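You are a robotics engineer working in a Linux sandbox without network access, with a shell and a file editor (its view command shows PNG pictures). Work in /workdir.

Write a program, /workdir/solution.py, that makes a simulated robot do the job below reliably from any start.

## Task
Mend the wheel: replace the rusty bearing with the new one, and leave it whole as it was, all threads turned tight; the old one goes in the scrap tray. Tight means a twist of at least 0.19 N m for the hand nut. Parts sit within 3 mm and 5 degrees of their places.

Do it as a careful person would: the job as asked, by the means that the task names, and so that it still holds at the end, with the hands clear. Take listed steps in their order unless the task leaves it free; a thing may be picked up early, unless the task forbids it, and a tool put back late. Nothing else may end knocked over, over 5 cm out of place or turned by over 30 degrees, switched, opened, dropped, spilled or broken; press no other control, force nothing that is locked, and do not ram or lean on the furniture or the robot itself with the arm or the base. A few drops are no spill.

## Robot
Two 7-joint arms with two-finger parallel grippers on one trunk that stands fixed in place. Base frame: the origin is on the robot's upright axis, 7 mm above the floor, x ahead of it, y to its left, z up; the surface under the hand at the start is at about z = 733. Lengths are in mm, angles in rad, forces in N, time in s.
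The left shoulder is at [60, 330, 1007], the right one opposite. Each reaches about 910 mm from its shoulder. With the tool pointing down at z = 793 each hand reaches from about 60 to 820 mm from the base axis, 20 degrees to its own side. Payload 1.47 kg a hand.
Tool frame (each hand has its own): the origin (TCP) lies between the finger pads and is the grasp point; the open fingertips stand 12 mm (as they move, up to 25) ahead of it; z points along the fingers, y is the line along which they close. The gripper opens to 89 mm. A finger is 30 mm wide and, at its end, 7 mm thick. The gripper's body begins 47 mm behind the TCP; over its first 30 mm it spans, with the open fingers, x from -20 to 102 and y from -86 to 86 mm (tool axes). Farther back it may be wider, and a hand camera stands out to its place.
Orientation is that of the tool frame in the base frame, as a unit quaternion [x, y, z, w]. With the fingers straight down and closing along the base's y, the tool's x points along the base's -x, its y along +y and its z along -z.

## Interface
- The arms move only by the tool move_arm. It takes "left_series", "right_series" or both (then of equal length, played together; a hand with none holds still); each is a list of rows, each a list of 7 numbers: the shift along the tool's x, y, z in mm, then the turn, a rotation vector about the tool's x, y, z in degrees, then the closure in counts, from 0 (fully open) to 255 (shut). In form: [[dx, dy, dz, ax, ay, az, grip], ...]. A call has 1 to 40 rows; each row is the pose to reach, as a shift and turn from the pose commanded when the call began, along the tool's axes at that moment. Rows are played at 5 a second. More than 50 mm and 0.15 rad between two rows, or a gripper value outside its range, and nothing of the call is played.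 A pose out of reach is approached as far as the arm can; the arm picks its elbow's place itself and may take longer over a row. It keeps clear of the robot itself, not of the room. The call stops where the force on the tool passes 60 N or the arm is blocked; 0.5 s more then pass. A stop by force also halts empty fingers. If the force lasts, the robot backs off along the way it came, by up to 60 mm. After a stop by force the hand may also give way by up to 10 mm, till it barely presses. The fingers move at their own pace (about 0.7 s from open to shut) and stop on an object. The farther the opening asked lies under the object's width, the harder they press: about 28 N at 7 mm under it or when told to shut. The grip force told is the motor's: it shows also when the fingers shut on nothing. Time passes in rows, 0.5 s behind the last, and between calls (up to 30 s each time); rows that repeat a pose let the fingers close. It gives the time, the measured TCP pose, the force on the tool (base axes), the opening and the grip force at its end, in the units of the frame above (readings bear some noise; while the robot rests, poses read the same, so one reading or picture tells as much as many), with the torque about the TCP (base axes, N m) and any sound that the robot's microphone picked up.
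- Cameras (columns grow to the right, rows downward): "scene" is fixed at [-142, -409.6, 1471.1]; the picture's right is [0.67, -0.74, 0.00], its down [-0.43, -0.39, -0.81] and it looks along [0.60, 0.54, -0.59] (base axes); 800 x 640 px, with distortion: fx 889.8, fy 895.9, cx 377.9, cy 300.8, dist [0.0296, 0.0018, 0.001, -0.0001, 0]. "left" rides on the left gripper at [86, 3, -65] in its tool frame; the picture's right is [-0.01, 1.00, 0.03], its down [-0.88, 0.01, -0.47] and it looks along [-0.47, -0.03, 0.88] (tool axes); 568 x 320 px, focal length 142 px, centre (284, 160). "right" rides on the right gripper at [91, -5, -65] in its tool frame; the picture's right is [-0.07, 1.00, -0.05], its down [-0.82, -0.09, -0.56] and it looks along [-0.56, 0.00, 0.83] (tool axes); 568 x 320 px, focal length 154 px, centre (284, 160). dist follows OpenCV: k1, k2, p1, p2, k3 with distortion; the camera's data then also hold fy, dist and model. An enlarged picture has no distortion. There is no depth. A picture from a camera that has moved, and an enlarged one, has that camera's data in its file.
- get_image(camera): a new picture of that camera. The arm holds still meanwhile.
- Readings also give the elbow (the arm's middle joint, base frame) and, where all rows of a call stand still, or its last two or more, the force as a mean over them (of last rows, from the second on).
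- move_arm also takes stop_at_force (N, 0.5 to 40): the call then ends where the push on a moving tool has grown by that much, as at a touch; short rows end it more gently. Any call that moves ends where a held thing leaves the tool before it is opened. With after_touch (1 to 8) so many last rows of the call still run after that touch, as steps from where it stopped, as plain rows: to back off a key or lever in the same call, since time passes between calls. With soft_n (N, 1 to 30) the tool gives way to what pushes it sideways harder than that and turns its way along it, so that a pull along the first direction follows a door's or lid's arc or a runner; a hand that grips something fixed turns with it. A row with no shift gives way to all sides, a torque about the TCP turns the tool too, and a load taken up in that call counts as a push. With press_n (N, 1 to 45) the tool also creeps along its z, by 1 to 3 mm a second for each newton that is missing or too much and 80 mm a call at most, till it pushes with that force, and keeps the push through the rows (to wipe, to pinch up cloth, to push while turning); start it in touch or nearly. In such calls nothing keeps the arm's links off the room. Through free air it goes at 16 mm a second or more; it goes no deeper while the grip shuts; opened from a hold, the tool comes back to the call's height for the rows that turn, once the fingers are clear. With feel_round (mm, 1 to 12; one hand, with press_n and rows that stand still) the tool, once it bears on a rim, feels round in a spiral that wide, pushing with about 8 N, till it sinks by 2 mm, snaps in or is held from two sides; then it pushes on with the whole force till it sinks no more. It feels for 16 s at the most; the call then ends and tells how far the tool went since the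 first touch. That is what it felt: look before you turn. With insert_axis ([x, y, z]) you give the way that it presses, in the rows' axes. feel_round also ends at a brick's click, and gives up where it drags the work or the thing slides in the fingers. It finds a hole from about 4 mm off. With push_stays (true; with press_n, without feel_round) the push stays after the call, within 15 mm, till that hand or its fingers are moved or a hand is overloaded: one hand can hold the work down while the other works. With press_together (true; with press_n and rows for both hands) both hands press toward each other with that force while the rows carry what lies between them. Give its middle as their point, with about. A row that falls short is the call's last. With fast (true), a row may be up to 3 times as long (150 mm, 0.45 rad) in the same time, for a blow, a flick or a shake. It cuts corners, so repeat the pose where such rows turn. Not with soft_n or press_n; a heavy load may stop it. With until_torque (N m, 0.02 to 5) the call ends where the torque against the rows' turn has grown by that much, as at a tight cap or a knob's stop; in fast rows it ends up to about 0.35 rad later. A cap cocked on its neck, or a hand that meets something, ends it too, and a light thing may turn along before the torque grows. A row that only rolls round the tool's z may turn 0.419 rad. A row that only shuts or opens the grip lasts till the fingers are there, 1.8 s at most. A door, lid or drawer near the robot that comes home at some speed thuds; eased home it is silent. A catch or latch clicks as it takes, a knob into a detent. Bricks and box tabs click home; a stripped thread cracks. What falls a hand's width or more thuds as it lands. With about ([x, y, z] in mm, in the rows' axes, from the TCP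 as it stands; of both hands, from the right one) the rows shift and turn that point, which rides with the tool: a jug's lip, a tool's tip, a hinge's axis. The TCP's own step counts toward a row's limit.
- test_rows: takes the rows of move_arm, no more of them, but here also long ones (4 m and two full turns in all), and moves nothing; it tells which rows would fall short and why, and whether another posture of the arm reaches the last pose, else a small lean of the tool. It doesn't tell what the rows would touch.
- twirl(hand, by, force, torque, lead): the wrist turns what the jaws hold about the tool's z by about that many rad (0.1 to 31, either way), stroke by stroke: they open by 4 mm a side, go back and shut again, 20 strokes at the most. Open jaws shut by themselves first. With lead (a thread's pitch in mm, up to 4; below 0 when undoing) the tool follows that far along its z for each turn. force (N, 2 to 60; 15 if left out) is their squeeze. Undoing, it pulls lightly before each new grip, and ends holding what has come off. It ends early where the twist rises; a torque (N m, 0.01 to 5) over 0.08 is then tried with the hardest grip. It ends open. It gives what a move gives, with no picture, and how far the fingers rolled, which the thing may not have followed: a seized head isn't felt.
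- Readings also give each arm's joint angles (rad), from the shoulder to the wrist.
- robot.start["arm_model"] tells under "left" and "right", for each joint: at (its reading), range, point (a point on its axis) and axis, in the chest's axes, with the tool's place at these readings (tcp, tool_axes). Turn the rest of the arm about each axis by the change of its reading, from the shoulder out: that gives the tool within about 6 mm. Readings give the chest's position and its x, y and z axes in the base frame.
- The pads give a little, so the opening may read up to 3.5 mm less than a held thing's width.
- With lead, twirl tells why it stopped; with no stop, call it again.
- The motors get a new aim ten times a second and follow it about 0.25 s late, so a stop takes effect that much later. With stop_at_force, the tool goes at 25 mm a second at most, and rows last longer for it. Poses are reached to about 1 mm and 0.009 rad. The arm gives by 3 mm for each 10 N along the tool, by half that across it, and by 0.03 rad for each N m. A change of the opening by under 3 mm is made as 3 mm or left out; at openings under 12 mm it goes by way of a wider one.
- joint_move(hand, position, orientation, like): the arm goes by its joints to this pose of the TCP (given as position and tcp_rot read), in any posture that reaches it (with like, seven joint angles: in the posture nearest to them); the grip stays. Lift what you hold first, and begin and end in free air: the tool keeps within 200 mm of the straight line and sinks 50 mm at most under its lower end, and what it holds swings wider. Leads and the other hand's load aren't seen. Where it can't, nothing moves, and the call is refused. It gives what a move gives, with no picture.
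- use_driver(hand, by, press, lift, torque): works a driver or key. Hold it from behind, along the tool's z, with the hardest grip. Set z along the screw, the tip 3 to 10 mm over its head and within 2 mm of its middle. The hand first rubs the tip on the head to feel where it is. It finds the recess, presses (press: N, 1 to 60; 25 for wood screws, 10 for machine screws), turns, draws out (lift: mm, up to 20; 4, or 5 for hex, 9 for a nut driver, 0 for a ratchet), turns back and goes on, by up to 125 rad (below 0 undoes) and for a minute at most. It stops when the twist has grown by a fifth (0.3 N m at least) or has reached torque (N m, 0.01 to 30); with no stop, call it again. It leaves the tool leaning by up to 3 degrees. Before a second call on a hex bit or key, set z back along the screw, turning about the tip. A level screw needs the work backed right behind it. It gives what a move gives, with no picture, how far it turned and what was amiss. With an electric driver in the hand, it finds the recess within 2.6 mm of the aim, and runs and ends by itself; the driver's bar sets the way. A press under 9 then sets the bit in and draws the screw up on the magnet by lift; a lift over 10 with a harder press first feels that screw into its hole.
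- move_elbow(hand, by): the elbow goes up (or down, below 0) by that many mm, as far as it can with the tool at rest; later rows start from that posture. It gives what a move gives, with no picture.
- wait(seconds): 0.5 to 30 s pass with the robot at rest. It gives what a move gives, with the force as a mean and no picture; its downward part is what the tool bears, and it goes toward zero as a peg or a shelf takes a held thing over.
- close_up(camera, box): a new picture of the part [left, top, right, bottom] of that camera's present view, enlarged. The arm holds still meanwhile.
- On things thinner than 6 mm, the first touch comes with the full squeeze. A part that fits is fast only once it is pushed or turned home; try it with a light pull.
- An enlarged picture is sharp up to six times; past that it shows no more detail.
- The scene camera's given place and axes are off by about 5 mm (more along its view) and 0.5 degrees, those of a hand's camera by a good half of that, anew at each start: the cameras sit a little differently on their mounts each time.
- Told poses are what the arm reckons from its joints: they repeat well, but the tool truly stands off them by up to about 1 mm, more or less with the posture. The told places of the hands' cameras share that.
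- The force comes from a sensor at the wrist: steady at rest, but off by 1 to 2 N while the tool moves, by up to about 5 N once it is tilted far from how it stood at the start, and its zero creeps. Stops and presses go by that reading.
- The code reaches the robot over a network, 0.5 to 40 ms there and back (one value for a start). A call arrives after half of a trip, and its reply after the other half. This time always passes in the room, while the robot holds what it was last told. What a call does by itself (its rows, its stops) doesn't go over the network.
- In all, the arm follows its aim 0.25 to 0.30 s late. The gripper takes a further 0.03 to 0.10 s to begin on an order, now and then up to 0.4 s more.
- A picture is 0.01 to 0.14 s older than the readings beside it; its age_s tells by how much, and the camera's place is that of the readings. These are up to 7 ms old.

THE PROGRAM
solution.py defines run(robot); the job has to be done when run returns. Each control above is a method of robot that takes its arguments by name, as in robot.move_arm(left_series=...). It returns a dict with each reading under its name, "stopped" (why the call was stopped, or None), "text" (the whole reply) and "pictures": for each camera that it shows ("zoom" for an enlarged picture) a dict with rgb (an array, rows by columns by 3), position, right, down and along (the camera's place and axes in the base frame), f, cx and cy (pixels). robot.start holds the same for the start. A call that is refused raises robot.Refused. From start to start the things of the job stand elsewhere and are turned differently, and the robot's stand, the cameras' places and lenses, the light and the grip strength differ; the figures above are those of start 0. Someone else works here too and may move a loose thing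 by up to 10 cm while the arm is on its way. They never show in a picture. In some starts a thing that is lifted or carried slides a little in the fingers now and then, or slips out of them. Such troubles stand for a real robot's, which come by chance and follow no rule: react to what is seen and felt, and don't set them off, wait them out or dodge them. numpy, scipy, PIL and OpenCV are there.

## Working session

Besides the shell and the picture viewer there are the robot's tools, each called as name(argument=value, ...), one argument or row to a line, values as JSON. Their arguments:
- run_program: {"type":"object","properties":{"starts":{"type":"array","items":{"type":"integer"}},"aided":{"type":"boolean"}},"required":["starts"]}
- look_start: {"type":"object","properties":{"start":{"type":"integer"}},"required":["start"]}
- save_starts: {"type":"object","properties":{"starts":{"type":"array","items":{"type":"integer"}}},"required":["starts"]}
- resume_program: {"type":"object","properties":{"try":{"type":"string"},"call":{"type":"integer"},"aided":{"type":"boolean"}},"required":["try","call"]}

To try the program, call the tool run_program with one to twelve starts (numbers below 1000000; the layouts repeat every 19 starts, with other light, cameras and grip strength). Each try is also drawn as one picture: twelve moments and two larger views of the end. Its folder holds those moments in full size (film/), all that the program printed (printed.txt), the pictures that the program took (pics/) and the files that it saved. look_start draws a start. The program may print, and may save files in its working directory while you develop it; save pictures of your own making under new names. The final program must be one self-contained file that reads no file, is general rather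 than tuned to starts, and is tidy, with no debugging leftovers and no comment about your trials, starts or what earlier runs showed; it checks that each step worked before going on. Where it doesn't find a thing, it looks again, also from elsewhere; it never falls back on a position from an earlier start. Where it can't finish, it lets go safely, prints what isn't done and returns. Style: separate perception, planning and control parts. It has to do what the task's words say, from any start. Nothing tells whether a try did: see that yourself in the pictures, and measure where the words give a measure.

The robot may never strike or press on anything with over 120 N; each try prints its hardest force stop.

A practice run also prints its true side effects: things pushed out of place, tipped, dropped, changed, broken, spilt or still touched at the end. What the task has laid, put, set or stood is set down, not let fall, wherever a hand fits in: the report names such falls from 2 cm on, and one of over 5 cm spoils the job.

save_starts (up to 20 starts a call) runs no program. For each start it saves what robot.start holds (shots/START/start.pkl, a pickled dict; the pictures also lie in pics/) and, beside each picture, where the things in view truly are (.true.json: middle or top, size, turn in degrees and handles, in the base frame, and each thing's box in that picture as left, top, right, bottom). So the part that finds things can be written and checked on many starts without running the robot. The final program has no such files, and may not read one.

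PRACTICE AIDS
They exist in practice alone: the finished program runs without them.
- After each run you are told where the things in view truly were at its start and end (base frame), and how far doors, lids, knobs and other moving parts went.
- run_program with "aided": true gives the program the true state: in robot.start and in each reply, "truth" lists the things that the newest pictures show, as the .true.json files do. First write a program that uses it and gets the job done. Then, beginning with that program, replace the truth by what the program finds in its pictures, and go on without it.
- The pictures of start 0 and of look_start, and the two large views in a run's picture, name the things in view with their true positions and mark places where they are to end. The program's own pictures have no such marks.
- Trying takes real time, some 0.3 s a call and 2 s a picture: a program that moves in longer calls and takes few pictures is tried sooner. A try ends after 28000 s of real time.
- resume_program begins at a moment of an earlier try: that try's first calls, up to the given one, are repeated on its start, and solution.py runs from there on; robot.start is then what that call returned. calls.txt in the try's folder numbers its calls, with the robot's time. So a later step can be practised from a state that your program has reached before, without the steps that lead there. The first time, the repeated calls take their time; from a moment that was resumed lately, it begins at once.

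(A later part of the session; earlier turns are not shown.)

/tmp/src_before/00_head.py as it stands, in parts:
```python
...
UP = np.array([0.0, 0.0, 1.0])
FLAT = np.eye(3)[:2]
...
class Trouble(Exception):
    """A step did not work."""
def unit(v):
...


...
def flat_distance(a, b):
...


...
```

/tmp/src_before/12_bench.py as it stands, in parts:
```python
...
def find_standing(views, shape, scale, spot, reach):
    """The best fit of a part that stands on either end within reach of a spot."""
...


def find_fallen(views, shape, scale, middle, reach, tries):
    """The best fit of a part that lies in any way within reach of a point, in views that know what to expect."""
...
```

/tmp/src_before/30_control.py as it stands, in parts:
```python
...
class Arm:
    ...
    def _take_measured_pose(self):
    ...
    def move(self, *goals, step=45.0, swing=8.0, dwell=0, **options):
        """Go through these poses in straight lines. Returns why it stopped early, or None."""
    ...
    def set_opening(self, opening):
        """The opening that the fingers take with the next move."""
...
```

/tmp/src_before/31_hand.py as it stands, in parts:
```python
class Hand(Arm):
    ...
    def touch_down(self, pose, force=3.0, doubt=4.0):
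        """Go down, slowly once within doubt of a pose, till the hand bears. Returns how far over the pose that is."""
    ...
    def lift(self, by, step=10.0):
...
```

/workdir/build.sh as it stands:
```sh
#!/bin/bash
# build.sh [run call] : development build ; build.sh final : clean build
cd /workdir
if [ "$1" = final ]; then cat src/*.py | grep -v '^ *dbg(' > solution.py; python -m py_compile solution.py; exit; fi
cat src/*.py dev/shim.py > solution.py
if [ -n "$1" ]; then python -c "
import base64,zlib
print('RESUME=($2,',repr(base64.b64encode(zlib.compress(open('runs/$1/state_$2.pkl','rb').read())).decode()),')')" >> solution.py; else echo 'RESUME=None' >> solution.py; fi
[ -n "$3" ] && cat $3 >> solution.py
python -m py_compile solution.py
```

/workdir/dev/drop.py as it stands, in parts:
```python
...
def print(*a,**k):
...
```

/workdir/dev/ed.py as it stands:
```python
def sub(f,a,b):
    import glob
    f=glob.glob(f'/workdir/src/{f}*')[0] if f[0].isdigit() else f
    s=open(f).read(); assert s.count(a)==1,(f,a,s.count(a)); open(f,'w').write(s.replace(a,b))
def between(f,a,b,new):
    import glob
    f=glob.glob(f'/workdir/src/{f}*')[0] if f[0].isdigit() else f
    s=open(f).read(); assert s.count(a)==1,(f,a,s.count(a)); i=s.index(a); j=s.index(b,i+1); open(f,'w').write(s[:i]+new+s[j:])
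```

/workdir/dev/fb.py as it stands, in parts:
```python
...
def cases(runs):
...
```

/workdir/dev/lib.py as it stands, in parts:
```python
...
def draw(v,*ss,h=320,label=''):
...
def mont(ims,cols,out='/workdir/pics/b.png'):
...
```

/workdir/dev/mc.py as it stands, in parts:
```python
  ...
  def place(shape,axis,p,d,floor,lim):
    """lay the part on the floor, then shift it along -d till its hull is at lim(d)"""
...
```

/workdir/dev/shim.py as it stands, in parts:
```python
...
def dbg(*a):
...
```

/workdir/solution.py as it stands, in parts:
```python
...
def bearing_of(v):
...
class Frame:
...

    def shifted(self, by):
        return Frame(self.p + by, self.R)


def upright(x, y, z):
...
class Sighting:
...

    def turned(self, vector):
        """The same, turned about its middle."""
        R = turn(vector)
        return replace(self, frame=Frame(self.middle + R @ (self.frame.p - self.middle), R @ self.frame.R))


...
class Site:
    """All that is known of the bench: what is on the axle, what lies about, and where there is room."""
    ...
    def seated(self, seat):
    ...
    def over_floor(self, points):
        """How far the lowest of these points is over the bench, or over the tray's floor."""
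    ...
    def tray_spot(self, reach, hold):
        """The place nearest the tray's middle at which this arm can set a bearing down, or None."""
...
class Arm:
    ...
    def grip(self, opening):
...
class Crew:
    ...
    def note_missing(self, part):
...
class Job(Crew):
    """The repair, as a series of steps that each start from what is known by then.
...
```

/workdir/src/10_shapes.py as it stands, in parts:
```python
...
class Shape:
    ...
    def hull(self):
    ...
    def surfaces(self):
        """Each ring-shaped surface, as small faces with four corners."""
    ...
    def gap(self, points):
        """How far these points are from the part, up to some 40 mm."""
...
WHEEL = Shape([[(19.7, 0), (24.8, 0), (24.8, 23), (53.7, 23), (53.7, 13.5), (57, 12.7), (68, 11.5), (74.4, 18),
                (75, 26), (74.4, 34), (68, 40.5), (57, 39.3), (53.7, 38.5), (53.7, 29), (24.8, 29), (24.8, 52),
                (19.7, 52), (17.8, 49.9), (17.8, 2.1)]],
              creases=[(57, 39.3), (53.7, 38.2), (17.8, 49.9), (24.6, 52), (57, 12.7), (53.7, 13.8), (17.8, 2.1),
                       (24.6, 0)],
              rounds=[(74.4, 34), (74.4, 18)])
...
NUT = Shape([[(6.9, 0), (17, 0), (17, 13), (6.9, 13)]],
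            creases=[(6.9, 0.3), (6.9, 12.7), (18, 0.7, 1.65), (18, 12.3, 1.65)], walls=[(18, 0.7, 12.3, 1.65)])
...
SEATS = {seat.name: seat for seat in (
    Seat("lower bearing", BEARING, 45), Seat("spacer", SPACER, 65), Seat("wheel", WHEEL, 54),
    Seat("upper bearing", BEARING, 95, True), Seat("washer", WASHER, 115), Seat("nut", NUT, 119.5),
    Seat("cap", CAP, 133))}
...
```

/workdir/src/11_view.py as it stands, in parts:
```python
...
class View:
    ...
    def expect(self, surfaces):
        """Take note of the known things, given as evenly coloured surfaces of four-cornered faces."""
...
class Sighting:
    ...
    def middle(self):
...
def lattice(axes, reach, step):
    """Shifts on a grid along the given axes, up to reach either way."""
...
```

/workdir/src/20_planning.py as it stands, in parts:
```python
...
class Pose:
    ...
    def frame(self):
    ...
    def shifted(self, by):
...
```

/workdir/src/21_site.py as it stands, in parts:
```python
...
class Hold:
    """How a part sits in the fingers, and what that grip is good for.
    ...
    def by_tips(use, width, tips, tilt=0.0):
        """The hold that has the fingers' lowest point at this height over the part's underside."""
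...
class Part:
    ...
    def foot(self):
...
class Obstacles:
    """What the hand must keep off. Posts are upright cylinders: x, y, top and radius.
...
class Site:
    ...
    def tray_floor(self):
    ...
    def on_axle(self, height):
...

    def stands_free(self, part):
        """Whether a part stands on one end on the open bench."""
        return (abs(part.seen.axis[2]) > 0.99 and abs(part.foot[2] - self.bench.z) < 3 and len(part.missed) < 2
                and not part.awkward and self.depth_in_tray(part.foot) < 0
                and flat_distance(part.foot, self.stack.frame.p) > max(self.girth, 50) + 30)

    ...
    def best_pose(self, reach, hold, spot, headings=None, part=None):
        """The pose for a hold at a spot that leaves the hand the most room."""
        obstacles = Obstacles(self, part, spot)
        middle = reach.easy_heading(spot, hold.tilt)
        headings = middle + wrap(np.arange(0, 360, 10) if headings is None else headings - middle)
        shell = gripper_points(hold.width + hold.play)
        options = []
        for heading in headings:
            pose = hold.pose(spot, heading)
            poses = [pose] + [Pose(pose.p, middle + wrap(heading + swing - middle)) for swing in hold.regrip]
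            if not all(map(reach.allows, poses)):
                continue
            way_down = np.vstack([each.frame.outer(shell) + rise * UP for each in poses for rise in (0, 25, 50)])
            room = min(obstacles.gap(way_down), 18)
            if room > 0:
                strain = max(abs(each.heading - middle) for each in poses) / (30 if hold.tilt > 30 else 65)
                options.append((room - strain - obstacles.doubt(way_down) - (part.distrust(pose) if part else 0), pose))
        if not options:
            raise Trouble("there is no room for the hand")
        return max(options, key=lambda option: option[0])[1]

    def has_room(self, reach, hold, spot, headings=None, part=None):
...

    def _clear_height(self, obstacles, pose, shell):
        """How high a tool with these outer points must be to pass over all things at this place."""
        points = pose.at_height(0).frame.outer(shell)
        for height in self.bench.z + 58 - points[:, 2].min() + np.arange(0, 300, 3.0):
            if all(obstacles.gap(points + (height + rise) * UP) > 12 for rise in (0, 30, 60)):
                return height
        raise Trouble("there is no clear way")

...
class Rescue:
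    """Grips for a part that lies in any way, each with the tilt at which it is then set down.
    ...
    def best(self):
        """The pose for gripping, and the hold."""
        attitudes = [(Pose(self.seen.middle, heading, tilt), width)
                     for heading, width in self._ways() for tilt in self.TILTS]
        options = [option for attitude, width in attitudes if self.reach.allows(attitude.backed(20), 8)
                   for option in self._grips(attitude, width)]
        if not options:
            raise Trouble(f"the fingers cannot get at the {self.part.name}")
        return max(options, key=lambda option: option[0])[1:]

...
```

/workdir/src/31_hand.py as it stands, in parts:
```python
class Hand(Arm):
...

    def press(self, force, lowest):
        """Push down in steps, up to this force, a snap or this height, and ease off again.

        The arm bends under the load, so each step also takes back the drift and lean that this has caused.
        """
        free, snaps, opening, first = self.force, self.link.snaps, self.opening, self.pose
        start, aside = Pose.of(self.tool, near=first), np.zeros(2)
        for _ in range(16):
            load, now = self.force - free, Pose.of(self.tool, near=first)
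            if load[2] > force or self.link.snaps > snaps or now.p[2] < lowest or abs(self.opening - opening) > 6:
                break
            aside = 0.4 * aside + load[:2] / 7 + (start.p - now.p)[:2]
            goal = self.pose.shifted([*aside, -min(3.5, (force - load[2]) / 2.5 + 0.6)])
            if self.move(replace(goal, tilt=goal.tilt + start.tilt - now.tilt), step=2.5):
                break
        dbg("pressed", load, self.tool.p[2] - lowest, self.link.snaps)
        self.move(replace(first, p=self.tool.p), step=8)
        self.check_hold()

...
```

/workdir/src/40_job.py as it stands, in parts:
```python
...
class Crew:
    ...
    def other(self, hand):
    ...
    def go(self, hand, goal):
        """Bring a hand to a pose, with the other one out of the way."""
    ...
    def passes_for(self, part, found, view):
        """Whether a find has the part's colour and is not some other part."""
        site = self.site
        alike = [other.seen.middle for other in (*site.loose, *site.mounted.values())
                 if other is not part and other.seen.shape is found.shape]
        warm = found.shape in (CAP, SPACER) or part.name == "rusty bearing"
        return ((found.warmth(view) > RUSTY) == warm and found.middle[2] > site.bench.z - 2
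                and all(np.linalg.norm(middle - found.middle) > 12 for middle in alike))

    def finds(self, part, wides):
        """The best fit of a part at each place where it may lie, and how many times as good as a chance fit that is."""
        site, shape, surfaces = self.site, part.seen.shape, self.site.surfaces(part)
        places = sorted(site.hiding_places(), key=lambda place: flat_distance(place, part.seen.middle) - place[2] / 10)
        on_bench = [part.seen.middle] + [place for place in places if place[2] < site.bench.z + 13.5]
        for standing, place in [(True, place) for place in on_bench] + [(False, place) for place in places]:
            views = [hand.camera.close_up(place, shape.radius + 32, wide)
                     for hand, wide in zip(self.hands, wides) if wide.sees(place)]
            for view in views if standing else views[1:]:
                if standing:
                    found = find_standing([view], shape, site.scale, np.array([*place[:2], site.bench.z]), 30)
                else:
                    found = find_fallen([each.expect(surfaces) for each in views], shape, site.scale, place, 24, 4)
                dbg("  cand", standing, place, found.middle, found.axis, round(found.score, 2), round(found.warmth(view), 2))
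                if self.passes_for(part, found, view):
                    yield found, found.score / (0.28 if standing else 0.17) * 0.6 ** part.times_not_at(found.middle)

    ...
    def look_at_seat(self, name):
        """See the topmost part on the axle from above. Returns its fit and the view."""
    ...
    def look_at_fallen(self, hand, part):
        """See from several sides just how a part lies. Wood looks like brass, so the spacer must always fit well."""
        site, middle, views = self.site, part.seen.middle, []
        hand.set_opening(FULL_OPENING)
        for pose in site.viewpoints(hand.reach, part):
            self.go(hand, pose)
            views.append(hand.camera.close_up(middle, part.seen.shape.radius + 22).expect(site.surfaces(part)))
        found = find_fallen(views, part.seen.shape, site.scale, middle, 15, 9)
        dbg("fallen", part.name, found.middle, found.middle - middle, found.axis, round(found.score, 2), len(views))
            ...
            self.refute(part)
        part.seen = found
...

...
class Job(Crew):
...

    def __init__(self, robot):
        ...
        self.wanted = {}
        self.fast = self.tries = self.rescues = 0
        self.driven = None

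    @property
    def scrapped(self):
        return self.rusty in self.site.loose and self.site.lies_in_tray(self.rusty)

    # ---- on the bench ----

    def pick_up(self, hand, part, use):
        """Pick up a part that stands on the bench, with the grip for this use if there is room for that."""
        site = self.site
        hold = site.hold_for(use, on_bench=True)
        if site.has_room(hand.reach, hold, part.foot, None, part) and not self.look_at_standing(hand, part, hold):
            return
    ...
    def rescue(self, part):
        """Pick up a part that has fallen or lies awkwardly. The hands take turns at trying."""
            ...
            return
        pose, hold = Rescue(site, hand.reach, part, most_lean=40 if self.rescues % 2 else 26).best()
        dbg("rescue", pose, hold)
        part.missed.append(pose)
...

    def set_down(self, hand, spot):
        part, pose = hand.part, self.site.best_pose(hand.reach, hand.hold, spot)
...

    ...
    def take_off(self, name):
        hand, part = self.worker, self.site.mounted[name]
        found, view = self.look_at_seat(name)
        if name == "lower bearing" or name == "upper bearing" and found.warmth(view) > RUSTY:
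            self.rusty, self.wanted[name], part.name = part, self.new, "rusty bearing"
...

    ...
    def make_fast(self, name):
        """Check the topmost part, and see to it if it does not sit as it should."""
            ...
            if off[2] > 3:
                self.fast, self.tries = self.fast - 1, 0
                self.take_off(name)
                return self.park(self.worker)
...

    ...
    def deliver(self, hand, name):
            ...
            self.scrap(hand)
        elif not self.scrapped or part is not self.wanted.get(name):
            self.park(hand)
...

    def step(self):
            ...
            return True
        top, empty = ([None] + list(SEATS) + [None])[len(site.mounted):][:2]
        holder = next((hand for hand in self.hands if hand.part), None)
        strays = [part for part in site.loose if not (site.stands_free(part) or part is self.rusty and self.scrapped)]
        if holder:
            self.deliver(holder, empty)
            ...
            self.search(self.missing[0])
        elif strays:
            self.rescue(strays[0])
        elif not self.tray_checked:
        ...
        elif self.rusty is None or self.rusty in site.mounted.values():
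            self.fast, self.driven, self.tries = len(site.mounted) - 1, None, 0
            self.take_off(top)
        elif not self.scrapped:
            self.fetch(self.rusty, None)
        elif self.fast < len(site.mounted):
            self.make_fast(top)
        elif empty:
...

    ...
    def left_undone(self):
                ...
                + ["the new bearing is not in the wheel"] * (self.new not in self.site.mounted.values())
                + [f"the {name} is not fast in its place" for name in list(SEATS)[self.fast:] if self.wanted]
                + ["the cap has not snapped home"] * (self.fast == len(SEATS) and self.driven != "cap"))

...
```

```bash
cd /workdir; cat > /tmp/e.py <<'E'
exec(open('/workdir/dev/ed.py').read())
sub('21','''        """The pose for gripping, and the hold."""''','''        """The pose for gripping and the hold, or None if the fingers cannot get at the part."""''')
sub('21','''        if not options:
            raise Trouble(f"the fingers cannot get at the {self.part.name}")
        return max(options, key=lambda option: option[0])[1:]
''','''        return max(options, key=lambda option: option[0])[1:] if options else None
''')
sub('21','''    def _clear_height(self''','''    def way_into_open(self, part):
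        """The level shift that brings a part farthest from the things beside it."""
        obstacles, points = Obstacles(self, part, part.foot), part.hull[::5]
        return max(28 * unit(lattice(FLAT, 2, 1)),
                   key=lambda way: sum(obstacles.gap(points + share * way) for share in (0.2, 0.5, 1)))

    def _clear_height(self''')
sub('21','''    def stands_free(self''','''    def lies_under_wheel(self, part):
        return ("wheel" in self.mounted and part.foot[2] < self.on_axle(20)[2]
                and flat_distance(part.foot, self.stack.frame.p) < self.girth + 20)

    def stands_free(self''')
sub('31','''    def press(self''','''    def wipe(self, way):
        """Move along under a light push."""
        self.move(self.pose.shifted(way), step=3, press_n=5)
        self._take_measured_pose()

    def press(self''')
sub('40','''        pose, hold = Rescue(site, hand.reach, part, most_lean=40 if self.rescues % 2 else 26).best()
''','''        grip = Rescue(site, hand.reach, part, most_lean=40 if self.rescues % 2 else 26).best()
        if not grip:
            return self.take_off(self.top) if site.lies_under_wheel(part) else self.drag(hand, part)
        pose, hold = grip
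''')
sub('40','''    def set_down(self''','''    def drag(self, hand, part):
        """Draw a part that the fingers cannot get round into the open, with their tips on its top."""
        way, hold = self.site.way_into_open(part), replace(Hold.by_tips("drag", 0, part.height), play=0)
        pose = self.site.best_pose(hand.reach, hold, part.foot + way / 4, part=part)
        dbg("drag", way, pose)
        hand.set_opening(0)
        self.go(hand, pose.shifted(30 * UP))
        hand.touch_down(pose)
        hand.wipe(way)
        hand.lift(30)
        part.seen = replace(part.seen, frame=part.seen.frame.shifted(0.6 * way))

    def set_down(self''')
sub('40','''        self.fast = self.tries = self.rescues = 0
        self.driven = None
''','''        self.fast, self.driven = len(SEATS), "cap"
        self.tries = self.rescues = 0
''')
sub('40','''    # ---- on the bench ----
''','''    @property
    def top(self):
        return next(reversed(self.site.mounted))

    @property
    def strays(self):
        return [part for part in self.site.loose
                if not (self.site.stands_free(part) or part is self.rusty and self.scrapped)]

    # ---- on the bench ----
''')
sub('40','''        found, view = self.look_at_seat(name)
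        if name == "lower''','''        self.fast, self.driven, self.tries = min(self.fast, len(self.site.mounted) - 1), None, 0
        found, view = self.look_at_seat(name)
        if name == "lower''')
sub('40','''                self.fast, self.tries = self.fast - 1, 0
''','''                self.fast -= 1
''')
sub('40','''            self.fast, self.driven, self.tries = len(site.mounted) - 1, None, 0
            self.take_off(top)
''','''            self.take_off(self.top)
''')
sub('40','self.make_fast(top)','self.make_fast(self.top)')
sub('40','''        top, empty = ([None] + list(SEATS) + [None])[len(site.mounted):][:2]
''','''        empty = next((name for name in SEATS if name not in site.mounted), None)
''')
sub('40','''        strays = [part for part in site.loose if not (site.stands_free(part) or part is self.rusty and self.scrapped)]
''','')
sub('40','''        elif strays:
            self.rescue(strays[0])''','''        elif self.strays:
            self.rescue(self.strays[0])''')
sub('40','elif not self.scrapped or part is not self.wanted.get(name):','elif self.strays or not self.scrapped or part is not self.wanted.get(name):')
sub('40','for name in list(SEATS)[self.fast:] if self.wanted]','for name in list(SEATS)[self.fast:]]')
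E
python /tmp/e.py; grep -n "mounted.pop\|self.fast" src/40_job.py; grep -c "replace(part.seen, frame=part.seen.frame.shifted\|frame.shifted" src/*.py; grep -n "frame.shifted" src/*.py | cut -c1-170
```

```text
207:            self.note_missing(site.mounted.pop(name))
285:        self.fast, self.driven = len(SEATS), "cap"
455:        site.mounted.pop(name).missed = []
459:        self.fast, self.driven, self.tries = min(self.fast, len(self.site.mounted) - 1), None, 0
552:                self.fast -= 1
566:        self.fast, self.tries = len(site.mounted), 0
621:        elif self.fast < len(site.mounted):
669:                + [f"the {name} is not fast in its place" for name in list(SEATS)[self.fast:]]
670:                + ["the cap has not snapped home"] * (self.fast == len(SEATS) and self.driven != "cap"))
src/00_head.py:0
src/10_shapes.py:0
src/11_view.py:2
src/12_bench.py:1
src/20_planning.py:0
src/21_site.py:0
src/30_control.py:0
src/31_hand.py:0
src/40_job.py:5
src/11_view.py:227:        found.append(replace(guess, frame=guess.frame.shifted(shifts[scores.argmax()]), score=float(scores.max())))
src/11_view.py:265:    return views[0].told.inverse() @ views[0].frame.shifted(tool.p - fingers.frame.p)
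src/12_bench.py:159:    seated = Sighting(shape, stack.frame.shifted(seat.foot * stack.scale * UP), stack.scale)
src/40_job.py:126:        site.tray = replace(site.tray, frame=site.tray.frame.shifted(rise * UP))
src/40_job.py:209:        part.seen = replace(seated, frame=seated.frame.shifted(off))
src/40_job.py:252:            part.seen = replace(found, frame=found.frame.shifted(-site.over_floor(part.foot) * UP))
src/40_job.py:357:        part.seen = replace(part.seen, frame=part.seen.frame.shifted(0.6 * way))
src/40_job.py:371:        part.seen = replace(part.seen, frame=part.seen.frame.shifted(spot - part.foot))
```

```bash
cd /workdir; cat > /tmp/e.py <<'E'
exec(open('/workdir/dev/ed.py').read())
sub('11','''    def turned(self, vector):''','''    def shifted(self, by):
        return replace(self, frame=self.frame.shifted(by))

    def turned(self, vector):''')
sub('11','replace(guess, frame=guess.frame.shifted(shifts[scores.argmax()]), score','replace(guess.shifted(shifts[scores.argmax()]), score')
sub('40','replace(site.tray, frame=site.tray.frame.shifted(rise * UP))','site.tray.shifted(rise * UP)')
sub('40','''        part.seen = replace(seated, frame=seated.frame.shifted(off))
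        part.seen = part.seen.turned(''','''        part.seen = seated.shifted(off).turned(''')
sub('40','replace(found, frame=found.frame.shifted(-site.over_floor(part.foot) * UP))','found.shifted(-site.over_floor(part.foot) * UP)')
sub('40','replace(part.seen, frame=part.seen.frame.shifted(0.6 * way))','part.seen.shifted(0.6 * way)')
sub('40','replace(part.seen, frame=part.seen.frame.shifted(spot - part.foot))','part.seen.shifted(spot - part.foot)')
sub('40','''        dbg("drag", way, pose)
''','''        dbg("drag", way, pose.p, pose.heading)
        part.missed.append(pose)
''')
E
python /tmp/e.py; cat > dev/corner.py <<'E'
# ---- dev: parts are first pushed into a tray corner; the cap is later pushed under the wheel ----
_pk0=Job.park; _DONE=[]; _rng=np.random.default_rng(); _pu=Job.pick_up
def _park(self,hand):
    site,part=self.site,hand.part
    if part is self.rusty or self.scrapped or part in _DONE or not self.tray_checked: return _pk0(self,hand)
    _DONE.append(part)
    T=site.tray.frame; ds=sorted([unit(a*T.R[:,0]+b*T.R[:,1]) for a in (1,-1) for b in (1,-1)],key=lambda d:-flat_distance(T.p+d,site.stack.frame.p))
    d=ds[_rng.integers(3)]
    spot=site.tray_spot(hand.reach,hand.hold); self.set_down(hand,spot)
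    hold=replace(Hold.by_tips("drag",0,2),play=0)
    pose=site.best_pose(hand.reach,hold,spot-d*(part.radius+10),bearing_of(d)+np.array([90,-90]),part=part)
    hand.set_opening(0); self.go(hand,pose.shifted(50*UP)); hand.move(pose,stop_at_force=4)
    end=site.tray_floor+d*((site.tray.scale/2-part.radius)*2**.5-part.radius-8)
    hand.move(hold.pose(end,pose.heading),step=3,stop_at_force=3); hand.move(hand.pose.shifted(-3*d)); hand.lift(50); dbg('DROP corner',part.name)
    self.note_missing(part)
def _pu2(self,hand,part,use):
    site=self.site
    _pu(self,hand,part,use)
    if hand.part and use=='nut' and 'u' not in _DONE:
        _DONE.append('u'); _pk0(self,hand); part.awkward=True
        b=Rescue.best; Site.lies_under_wheel=lambda s,p:'wheel' in s.mounted
        Rescue.best=lambda r: None if 'wheel' in r.site.mounted and part.awkward else b(r)
Job.park=_park; Job.pick_up=_pu2; MAXCALLS=1300
E
./build.sh; cat dev/corner.py >> solution.py
```

```text
(no output)
```

run_program(
  starts=[153,156],
)

```text
start 153: the program ran to its end; ended at 1497 s after 982 calls; force stops 0; side effects: none; picture: runs/037_start153/film.png
truly, at the start (base frame, mm): tyred wheel middle [505.0, 116.0, 810.0], turned -96.0 degrees; bearing middle [361.0, -77.0, 742.0], turned 98.0 degrees; thrust washer middle [505.0, 116.0, 846.0], turned -96.0 degrees; hand nut middle [505.0, 116.0, 855.0], turned -96.0 degrees; axle cap middle [505.0, 116.0, 871.0], turned -96.0 degrees; rusty bearing middle [505.0, 116.0, 834.0], turned -96.0 degrees; scrap tray top [464.0, -34.0, 736.0], turned 1.0 degrees; wood block middle [386.0, 271.0, 739.0], turned -148.0 degrees; scrap tray middle [464.0, -34.0, 748.0], turned 1.0 degrees; light switch rocker middle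 [845.0, -137.0, 1185.0], turned to 7.0 degrees (shut -7.0, open 7.0); leaflet middle [747.0, 55.0, 882.0], turned -90.0 degrees
truly, at the end (base frame, mm): 
truly, parts that move: light switch rocker turns from -7 (shut) to 7 (open) degrees: 7 at the start, 7 to 7 on the way, 7 at the end
! nut is not where it seemed to be
! washer met something on its way down
! rusty bearing met something on its way down
! fingers shut to 0 mm, not 42
! rusty bearing is not where it seemed to be
! rusty bearing met something on its way down
! rusty bearing met something on its way down
! rusty bearing met something on its way down
! rusty bearing met something on its way down
! rusty bearing met something on its way down
! rusty bearing met something on its way down
! rusty bearing met something on its way down
! rusty bearing met something on its way down
! rusty bearing met something on its way down
! rusty bearing met something on its way down
! rusty bearing met something on its way down
! rusty bearing met something on its way down
! rusty bearing met something on its way down
! rusty bearing met something on its way down
! rusty bearing met something on its way down
! rusty bearing met something on its way down
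! rusty bearing met something on its way down
! rusty bearing met something on its way down
! rusty bearing met something on its way down
! rusty bearing met something on its way down
Not done: the rusty bearing is not in the scrap tray; the new be

start 156: the program ran to its end; ended at 1668 s after 1301 calls; force stops 0; side effects: none; picture: runs/037_start156/film.png
truly, at the start (base frame, mm): bearing middle [658.0, -30.0, 756.0], turned 81.0 degrees; tyred wheel middle [542.0, 52.0, 825.0], turned -92.0 degrees; bearing middle [542.0, 52.0, 849.0], turned -92.0 degrees; thrust washer middle [542.0, 52.0, 861.0], turned -92.0 degrees; hand nut middle [542.0, 52.0, 870.0], turned -92.0 degrees; axle cap middle [542.0, 52.0, 887.0], turned -92.0 degrees; scrap tray top [408.0, 23.0, 750.0], turned 142.0 degrees; wood block middle [445.0, 209.0, 754.0], turned -132.0 degrees; scrap tray middle [408.0, 23.0, 761.0], turned 142.0 degrees
truly, at the end (base frame, mm): bearing middle [658.0, -30.0, 756.0], turned 81.0 degrees; tyred wheel middle [542.0, 52.0, 825.0], turned -92.0 degrees; thrust washer middle [542.0, 52.0, 861.0], turned -92.0 degrees; hand nut middle [408.0, 24.0, 756.0], turned 116.0 degrees; axle cap middle [501.0, -68.0, 756.0], turned 118.0 degrees; scrap tray top [408.0, 23.0, 750.0], turned 142.0 degrees; wood block middle [445.0, 209.0, 754.0], turned -132.0 degrees; scrap tray middle [408.0, 23.0, 761.0], turned 142.0 degrees; touch-up caddy middle [494.0, 545.0, 769.0], turned -120.0 degrees
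truly, parts that move: light switch rocker turns from -7 (shut) to 7 (open) degrees: 7 at the start, 7 to 7 on the way, 7 at the end
!re is no room for the hand
!re is no room for the hand
! nut is not where it seemed to be
! nut is not where it seemed to be
! nut is not where it seemed to be
! nut is not where it seemed to be
CALL CAP
```

```bash
cd /workdir; for s in 153 156; do echo == $s; grep -E "DROP|drag|rescue Pose|TROUBLE|fallen|found|set down|tray \[|standing" runs/037_start$s/log.txt | sed -E 's/np.float64//g; s/array//g; s/, roll=0.0\).*//; s/([0-9]{2})\.[0-9]+/\1/g; s/([0-9]\.[0-9]{2})[0-9]+/\1/g; s/ +/ /g' | cut -c1-100 | head -$([ $s = 153 ] && echo 44 || echo 26); done
```

```text
== 153
#82 found new bearing [360 -78 742] [0. 0. 1.] 0.80
#85 tray [468 -39 762 ] [8. 0. 0.] 101 0.93
#94 set down cap [469 -38 736 ] -92
#103 DROP corner cap
#109 found cap [477 -49 742] [0. 0. 1.] 0.95
#119 fallen cap [476 -44 746] [-1. 5.71 4.34] [ 0. -0.01 1. ] 0.94 3
#119 rescue Pose(p=([476, -44, 763]), heading=-87, tilt=0
#125 set down cap [385 85 732 ] -147
#198 set down nut [469 -38 736 ] -42
#207 DROP corner nut
#213 found nut [458 -32 738] [0. 0. 1.] 0.63
#223 fallen nut [450 -21 730] [-7.48 11 -8.56] [ 0.05 -0.07 1. ] 0.17 3
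#223 TROUBLE the nut is not where it seemed to be 
#478 found nut [363 -78 738] [0. 0. 1.] 0.47
#490 set down washer [469 -38 736 ] -42
#492 TROUBLE the washer met something on its way down 
#495 set down washer [345 155 732 ] -61
#508 set down rusty bearing [469 -38 736 ] -42
#510 TROUBLE the rusty bearing met something on its way down 
#513 set down rusty bearing [535 245 732 ] 49
#519 tray [473 -30 762 ] [4. 8. 0.] 101 0.89
#522 standing rusty bearing [534 244 742] [-0.28 -1. -0. ] -1.0 0.91 warmth 1.07
#526 TROUBLE the fingers shut to 0 mm, not 42 
#532 standing rusty bearing [546 229 742] [ 11 -14 0. ] -0.99 0.02 warmth 0.15
#532 TROUBLE the rusty bearing is not where it seemed to be 
#546 found rusty bearing [612 193 742] [ 0. -0. -1.] 0.94
#559 fallen rusty bearing [612 194. 741] [ 0.21 0.97 -0.31] [ 0. -0.01 -1. ] 0.95 3
#559 drag [-19 19 0. ] [607 198 776] -93
#573 fallen rusty bearing [593 213 741] [-7.81 8.03 -0.53] [-0. -0.01 -1. ] 0.95 3
#573 rescue Pose(p=([593, 213, 763]), heading=69, tilt=0
#579 set down rusty bearing [535 245 732 ] 49
#586 standing rusty bearing [535 245 742] [ 0.37 0.06 -0. ] -1.0 0.91 warmth 1.1
#592 set down rusty bearing [473 -30 736 ] -91
#594 TROUBLE the rusty bearing met something on its way down 
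#597 set down rusty bearing [535 245 732 ] 49
#603 tray [477 -38 762 ] [ 4. -8. 0.] 101 0.85
#606 standing rusty bearing [535 244 742] [ 0.22 -0.13 -0. ] -0.99 0.91 warmth 1.1
#612 set down rusty bearing [473 -40 736 ] -41
#614 TROUBLE the rusty bearing met something on its way down 
#617 set down rusty bearing [535 245 732 ] 49
#623 tray [473 -40 762 ] [0. 0. 0.] 101 0.94
#626 standing rusty bearing [535 244 742] [-0.06 -0.99 -0. ] -0.99 0.92 warmth 1.08
#632 set down rusty bearing [473 -40 736 ] -41
#634 TROUBLE the rusty bearing met something on its way down 
== 156
#71 found new bearing [656 -29 755] [0. 0. 1.] 0.64
#74 tray [406 22 776. ] [0. 0. 0.] 101 0.90
#83 set down cap [407 22 750. ] -131
#87 TROUBLE there is no room for the hand 
#98 fallen cap [407 22 760] [ 0.23 -0.47 0.29] [-0. -0.01 1. ] 0.98 3
#98 rescue Pose(p=([407, 22, 776]), heading=-34, tilt=0
#104 set down cap [501 -67 746. ] -82
#170 set down nut [407 22 750. ] -131
#174 TROUBLE there is no room for the hand 
#185 fallen nut [405 19 749] [-1.69 -3.35 -7.28] [0.26 0.45 0.86] 0.2 3
#185 TROUBLE the nut is not where it seemed to be 
#523 found nut [498 85 750] [ 0.91 -0.03 0.41] 0.28
#535 fallen nut [508 98 763] [10 12 12] [ 0.04 0.99 -0.12] 0.35 3
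#535 TROUBLE the nut is not where it seemed to be 
#886 found nut [462 38 746] [-0.57 -0.75 0.35] 0.26
#899 fallen nut [449 56 759] [-12 17 13] [0.58 0.73 0.36] 0.2 3
#899 TROUBLE the nut is not where it seemed to be 
#1247 found nut [387 1.57 750] [0.59 0.76 0.27] 0.27
#1260 fallen nut [387 1.01 743] [ 0.06 -0.56 -7.04] [0.61 0.79 0.02] 0.19 3
#1260 TROUBLE the nut is not where it seemed to be 
```

View /workdir/runs/037_start153/film.png

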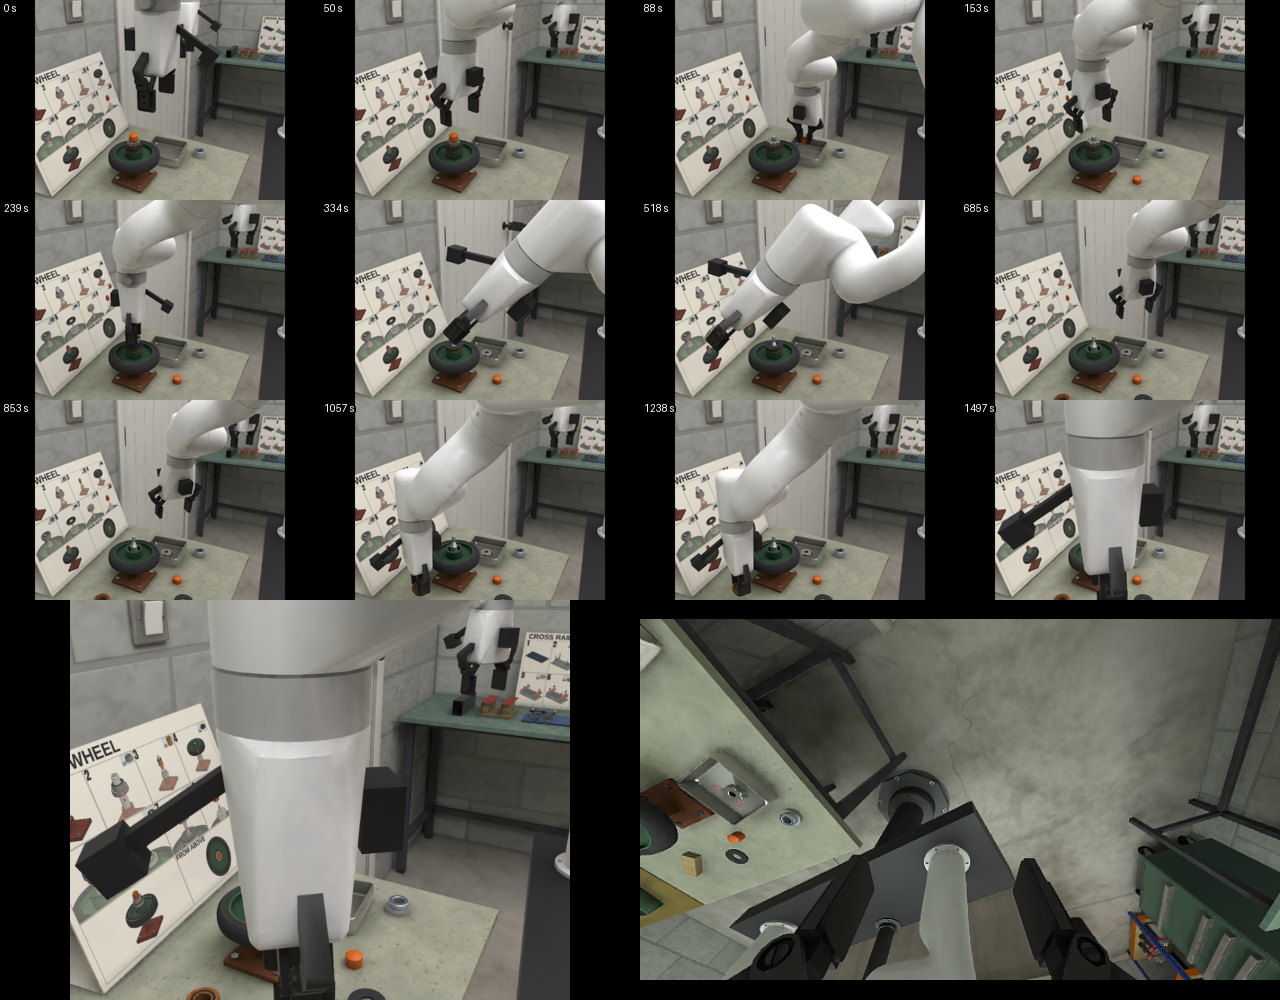

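```bash
cd /workdir; sed -n '/def expect/,/^class Sighting/p' src/11_view.py; sed -n '/^def poses_about/,/^def find_fallen/p' src/12_bench.py; sed -n '/^def scan/,/^def refine/p' src/11_view.py; cat > /tmp/a.py <<'E'
exec(open('/workdir/dev/fb.py').read())
ims=[]
for r,n,j,part,views in cases(['037_start153','037_start156']):
    if n not in (223,185): continue
    f=find_standing(views,NUT,j.site.scale,np.array([*part.foot[:2],j.site.tray_floor[2]]),16); print(f.middle,f.score)
    ims+=[draw(v,f,h=200) for v in views]+[cv2.resize(np.dstack([(v.strange*255).astype(np.uint8)]*3),(200,200)) for v in views]
mont(ims,6)
E
python /tmp/a.py
```

```text
    def expect(self, surfaces):
        """Take note of the known things, given as evenly coloured surfaces of four-cornered faces."""
        faces, materials = np.vstack(surfaces), np.repeat(np.arange(len(surfaces)), [len(faces) for faces in surfaces])
        distances, corners = self.frame.inner(faces)[..., 2], self.project(faces)
        framed = ((corners.max(axis=1) > 0) & (corners.min(axis=1) < self.size)).all(axis=1)
        shown = framed & (distances.min(axis=1) > 20)
        canvas = np.full((*self.rgb.shape[:2], 2), (0, 9999), np.float32)
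        for i in sorted(np.flatnonzero(shown), key=lambda i: -distances[i].mean()):
            cv2.fillConvexPoly(canvas, np.round(corners[i]).astype(np.int32), (int(materials[i]), distances[i].max()))
        tones, odd = tones_of(cv2.GaussianBlur(self.rgb, (0, 0), 1.5)), np.zeros(canvas.shape[:2], np.float32)
        for material in np.unique(canvas[..., 0]):
            area = canvas[..., 0] == material
            odd[area] = np.linalg.norm((tones[area] - np.median(tones[area], axis=0)) / [0.5, 0.2, 0.13], axis=1)
        self.depth, self.strange = canvas[..., 1].copy(), odd ** 4 / (1 + odd ** 4)
        return self

    def probe(self, image, points, shifts):
        """For each shift of the points: the image's values there, and which of them nothing expected hides."""
        x, y, z = np.float32(self.frame.inner(points).T[:, None]) + np.float32((shifts @ self.frame.R).T[..., None])
        maps = self._pixels(x, y, z)
        depth = np.inf if self.depth is None else cv2.remap(self.depth, *maps, cv2.INTER_NEAREST)
        return cv2.remap(image, *maps, cv2.INTER_LINEAR), z < depth + 2

    @staticmethod
    def sample(image, pixels):
        grid = np.clip(pixels, -9, 9999).astype(np.float32).reshape(-1, pixels.shape[-2], 2)
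        values = cv2.remap(image, grid, None, cv2.INTER_LINEAR, borderMode=cv2.BORDER_REPLICATE)
        return values.reshape(pixels.shape[:-1] + image.shape[2:])

    def colours(self, points):
        return self.sample(self.rgb, self.project(points))

    def edge_field(self, blur):
        """Each pixel's edge direction as a doubled angle, weak and strong edges counting alike."""
        blur = round(max(blur, 0.7), 1)
        if blur not in self._fields:
            lab = cv2.GaussianBlur(self.lab, (0, 0), blur)
            gx, gy = (cv2.Sobel(lab, cv2.CV_32F, *order) * (blur / 8) for order in ((1, 0), (0, 1)))
            xx, yy, xy = (gx * gx).sum(axis=-1), (gy * gy).sum(axis=-1), (gx * gy).sum(axis=-1)
            self._fields[blur] = np.dstack([xx - yy, 2 * xy]) / (xx + yy + 1.0)[..., None]
        return self._fields[blur]

    def normals(self, points, along):
        t = unit(self.project(points + 0.1 * along) - self.project(points))
        return np.stack([t[..., 1], -t[..., 0]], axis=-1)

    def agreement(self, points, along, shifts, blur):
        """How well the picture's edges run along these edges, for each of their shifts (-1 to 1)."""
        if len(points) < 12:
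            return np.zeros(len(shifts))
        if (len(shifts) > 400 or blur > 1.2) and len(points) > 120:
            points, along = points[::len(points) // 60], along[::len(points) // 60]
        edges = self.edge_field(blur * self.pixels_per_mm(points.mean(axis=0)))
        n = self.normals(points, along)
        doubled = np.stack([n[:, 0] ** 2 - n[:, 1] ** 2, 2 * n[:, 0] * n[:, 1]], axis=-1)
        weights = np.ones(len(points)) if self.depth is None else np.exp(4 * doubled @ doubled.T).sum(axis=1) ** -0.7
        scores = []
        for batch in np.array_split(shifts, len(shifts) // 2000 + 1):
            values, shown = self.probe(edges, points, batch)
            agreed = sum((values[..., i] * shown) @ np.float32(doubled[:, i] * weights) for i in (0, 1))
            scores.append(agreed / (0.4 * weights.sum() + 0.6 * (shown @ np.float32(weights))))
        return np.concatenate(scores)


class Match:
    """A shape's edge points, each paired with the picture's edge that lies within reach mm across it."""

    def __init__(self, view, points, along, reach):
        self.view, self.points = view, points
        self.pixels_per_mm = view.pixels_per_mm(points.mean(axis=0))
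        self.normals = view.normals(points, along)
        span = max(2.0, reach * self.pixels_per_mm)
        steps = np.linspace(-span, span, 2 * int(2 * span) + 1)
        n = self.normals[:, None]
        line = view.project(points)[:, None] + n * steps[:, None]
        across, beside = np.linalg.norm([view.sample(view.smooth, line + d) - view.sample(view.smooth, line - d)
                                         for d in (n, n[..., ::-1] * [1, -1])], axis=-1)
        peaks = np.zeros(across.shape, bool)
        peaks[:, 1:-1] = (across[:, 1:-1] >= across[:, :-2]) & (across[:, 1:-1] > across[:, 2:])
        strength = np.maximum(across - beside, 0) * peaks
        best = np.arange(len(points)), (np.sqrt(strength) * np.exp(-(steps / span) ** 2)).argmax(axis=1)
        self.shown = view.probe(view.rgb, points, np.zeros((1, 3)))[1][0]
        self.pixels, self.weights = line[best], self.shown * strength[best] ** 2 / (strength[best] ** 2 + 9.0)

    @staticmethod
    def all_in(views, guess, reach):
        edges = [(view, *guess.edges(view)) for view in views]
        return [Match(view, points, along, reach) for view, points, along in edges if len(points) >= 12]

    def misfit(self, points):
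        across = ((self.view.project(points) - self.pixels) * self.normals).sum(axis=1)
        return self.weights * across / self.pixels_per_mm


@dataclass(frozen=True)
class Sighting:
def poses_about(shape, scale, middle, leans):
    """A part with its middle at a point and its axis leaning by each of these angles, all round."""
    turns = [turn(way * UP) @ turn([0, lean, 0]) @ turn(spin * UP)
             for lean in leans if lean <= 90 or shape in (CAP, BEARING)
             for way in np.linspace(0, 360, int(20 * np.sin(np.radians(lean))) + 1, endpoint=False)
             for spin in ((0, 11, 22, 34) if shape is NUT else (0,))]
    return [Sighting(shape, Frame(middle - R[:, 2] * scale * shape.height / 2, R), scale) for R in turns]


def find_standing(views, shape, scale, spot, reach):
    """The best fit of a part that stands on either end within reach of a spot."""
    guesses = poses_about(shape, scale, spot + scale * shape.height / 2 * UP, (0, 180))
    guesses = scan(views, guesses, lattice(FLAT, reach, 2.0), 1.1)[:3]
    guesses = scan(views, guesses, lattice(FLAT, 4, 1.0), 0.7)
    return best_of(views, [refine(views, guess, FLAT, [UP]) for guess in guesses])


def find_fallen(views, shape, scale, middle, reach, tries):
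def scan(views, guesses, shifts, blur):
    """Each guess at its best shift, the best first."""
    found = []
    for guess in guesses:
        scores = np.mean([guess.rating(view, shifts, blur) for view in views], axis=0)
        found.append(replace(guess.shifted(shifts[scores.argmax()]), score=float(scores.max())))
    return sorted(found, key=lambda sighting: -sighting.score)


def scored(views, guess):
    scores = [guess.rating(view, np.zeros((1, 3)), 0.4)[0] for view in views]
    return replace(guess, score=float(np.mean(scores)))


def refine(views, guess, shifts=(), turns=(), resize=False, reaches=(1.8, 1.2, 0.8, 0.6)):
[457.8  -27.79 742.72] 0.41411060920724035
[408.13  23.69 756.43] 0.4748201630209672
```

View /workdir/pics/b.png

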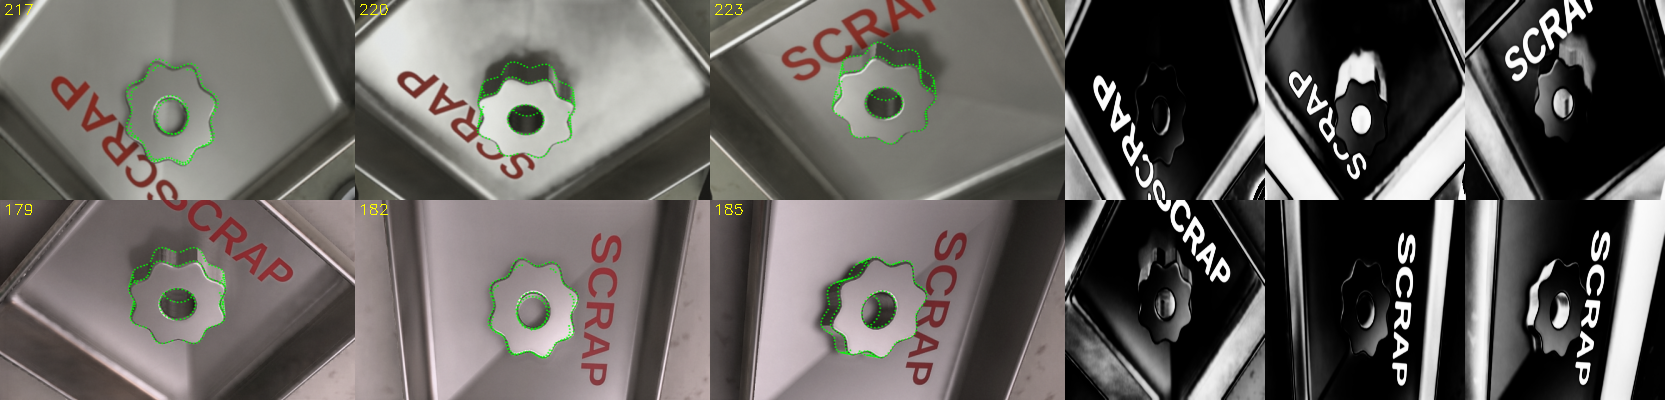

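```bash
cd /workdir; cat > /tmp/e.py <<'E'
exec(open('/workdir/dev/ed.py').read())
sub('11','''    def expect(self, surfaces):
        """Take note of the known things, given as evenly coloured surfaces of four-cornered faces."""
''','''    def expect(self, surfaces, doubt=0.0):
        """Take note of the known things, given as evenly coloured surfaces of four-cornered faces.

        The first is the ground. It counts as strange by doubt at least, as bright steel may have its very colour.
        """
''')
sub('11','''        self.depth, self.strange = canvas[..., 1].copy(), odd ** 4 / (1 + odd ** 4)
''','''        self.depth = canvas[..., 1].copy()
        self.strange = np.maximum(odd ** 4 / (1 + odd ** 4), np.float32(doubt) * (canvas[..., 0] == 0))
''')
sub('40','radius + 22).expect(site.surfaces(part)))','radius + 22).expect(site.surfaces(part), 0.4))')
sub('40','if other is not part and other.seen.shape is found.shape]','if other is not part and other.seen.shape is not WHEEL\n                 and (other in site.loose or other.seen.shape is found.shape)]')
sub('40','np.array([*place[:2], site.bench.z]), 30)','place - site.over_floor(place) * UP, 30)')
sub('40','if place[2] < site.bench.z + 13.5]','if site.over_floor(place) < 13.5]')
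E
python /tmp/e.py; cat > /tmp/a.py <<'E'
exec(open('/workdir/dev/fb.py').read())
seen=set()
for r,n,j,part,views in cases(['037_start153','037_start156','034_start136','033_start126']):
    key=(r,part.name,tuple((part.seen.middle[:2]/25).round()))
    if key in seen or len(views)!=3: continue
    seen.add(key); t=time.time()
    views=[v.expect(j.site.surfaces(part),0.4) for v in views]
    f=find_fallen(views,part.seen.shape,j.site.scale,part.seen.middle,15,9); print(r[-3:],n,part.name,f.middle.round(),f.axis,round(f.score,2),round(time.time()-t))
E
python /tmp/a.py
```

```text
153 119 cap [476. -44. 746.] [ 0.   -0.01  1.  ] 0.94 4
153 223 nut [458. -28. 743.] [-0.06  0.01  1.  ] 0.58 7
153 559 rusty bearing [613. 194. 742.] [ 0.   -0.01 -1.  ] 0.95 4
153 573 rusty bearing [593. 214. 742.] [-0.   -0.01 -1.  ] 0.95 4
156 98 cap [408.  22. 760.] [-0.   -0.01  1.  ] 0.98 3
156 185 nut [408.  24. 757.] [-0.04 -0.02  1.  ] 0.61 6
156 535 nut [509.  99. 764.] [ 0.04  0.99 -0.12] 0.35 6
156 899 nut [462.  42. 766.] [0.57 0.73 0.39] 0.29 6
156 1260 nut [387.   1. 743.] [0.61 0.79 0.02] 0.24 6
136 287 spacer [661.  36. 735.] [-0.72  0.69  0.05] 0.33 3
136 303 spacer [661.  36. 737.] [ 0.73 -0.68 -0.03] 0.31 3
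136 545 spacer [646. 128. 738.] [ 0.98  0.19 -0.03] 0.44 3
136 617 spacer [462.  -5. 744.] [-0.02  0.95  0.31] 0.37 3
136 737 lower bearing [ 573. -151.  773.] [-0.08  0.27  0.96] 0.49 4
136 748 lower bearing [ 572. -147.  771.] [-0.22 -0.15  0.96] 0.53 4
126 200 new bearing [396. -51. 756.] [0.01 0.01 1.  ] 0.85 4
126 274 washer [572. 267. 748.] [-0.02  0.    1.  ] 0.94 3
126 294 washer [392. -61. 748.] [-0.02 -0.    1.  ] 0.94 3
126 385 nut [393. 148. 752.] [-0.02  0.06  1.  ] 0.66 6
126 487 cap [413.  79. 755.] [ 0.   -0.01  1.  ] 0.97 4
126 503 cap [404.  70. 742.] [-0.49  0.66  0.58] 0.08 4
126 522 cap [366. 114. 753.] [-0.02  0.    1.  ] 0.97 4
```

```bash
cd /workdir; python - <<'E'
s=open('dev/corner.py').read()
i=s.index('    hold=replace(Hold'); k=s.index("dbg('DROP corner'")
s=s[:i]+'''    hold=replace(Hold.by_tips("drag",0,part.height),play=0)
    pose=site.best_pose(hand.reach,hold,spot-d*8,bearing_of(d)+np.array([0,180]),part=part)
    hand.set_opening(0); self.go(hand,pose.shifted(40*UP)); hand.grip(0); hand.touch_down(pose)
    hand.wipe(d*((site.tray.scale/2-part.radius-2)*2**.5)); hand.lift(50); '''+s[k:]
open('dev/corner.py','w').write(s)
E
./build.sh; cat dev/corner.py >> solution.py
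```

```text
(no output)
```

run_program(
  starts=[153,157],
)

```text
start 153: the program ran to its end; ended at 964 s after 689 calls; force stops 0; side effects: none; picture: runs/038_start153/film.png
truly, at the start (base frame, mm): tyred wheel middle [505.0, 116.0, 810.0], turned -96.0 degrees; bearing middle [361.0, -77.0, 742.0], turned 98.0 degrees; thrust washer middle [505.0, 116.0, 846.0], turned -96.0 degrees; hand nut middle [505.0, 116.0, 855.0], turned -96.0 degrees; axle cap middle [505.0, 116.0, 871.0], turned -96.0 degrees; rusty bearing middle [505.0, 116.0, 834.0], turned -96.0 degrees; scrap tray top [464.0, -34.0, 736.0], turned 1.0 degrees; wood block middle [386.0, 271.0, 739.0], turned -148.0 degrees; scrap tray middle [464.0, -34.0, 748.0], turned 1.0 degrees; light switch rocker middle [845.0, -137.0, 1185.0], turned to 7.0 degrees (shut -7.0, open 7.0); leaflet middle [747.0, 55.0, 882.0], turned -90.0 degrees
truly, at the end (base frame, mm): 
truly, parts that move: light switch rocker turns from -7 (shut) to 7 (open) degrees: 7 at the start, 7 to 7 on the way, 7 at the end
The wheel is mended.

start 157: the program ran to its end; ended at 1290 s after 972 calls; force stops 0; side effects: none; picture: runs/038_start157/film.png
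truly, at the start (base frame, mm): tyred wheel middle [564.0, 67.0, 819.0], turned -95.0 degrees; bearing middle [413.0, -165.0, 750.0], turned 129.0 degrees; thrust washer middle [564.0, 67.0, 856.0], turned -95.0 degrees; hand nut middle [564.0, 67.0, 865.0], turned -95.0 degrees; axle cap middle [564.0, 67.0, 882.0], turned -95.0 degrees; rusty bearing middle [564.0, 67.0, 844.0], turned -95.0 degrees; scrap tray top [409.0, 1.0, 744.0], turned 48.0 degrees; wood block middle [491.0, 156.0, 748.0], turned -96.0 degrees; scrap tray middle [409.0, 1.0, 754.0], turned 48.0 degrees; touch-up caddy middle [536.0, 552.0, 766.0], turned -98.0 degrees
truly, at the end (base frame, mm): tyred wheel middle [565.0, 67.0, 819.0], turned -98.0 degrees; bearing middle [564.0, 67.0, 844.0], turned -44.0 degrees; thrust washer middle [563.0, 68.0, 856.0], turned -28.0 degrees; hand nut middle [564.0, 67.0, 865.0], turned -95.0 degrees; axle cap middle [564.0, 67.0, 882.0], turned -91.0 degrees; rusty bearing middle [411.0, 6.0, 754.0], turned -111.0 degrees; scrap tray top [412.0, 11.0, 744.0], turned 48.0 degrees; touch-up caddy middle [536.0, 552.0, 766.0], turned -98.0 degrees
! fingers shut to 0 mm, not 26
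! cap is not where it seemed to be
! right  4 (right hand): the held thing left the tool; the comma
! left  6 (left hand): the held thing left the tool; the command
The wheel is mended.
```

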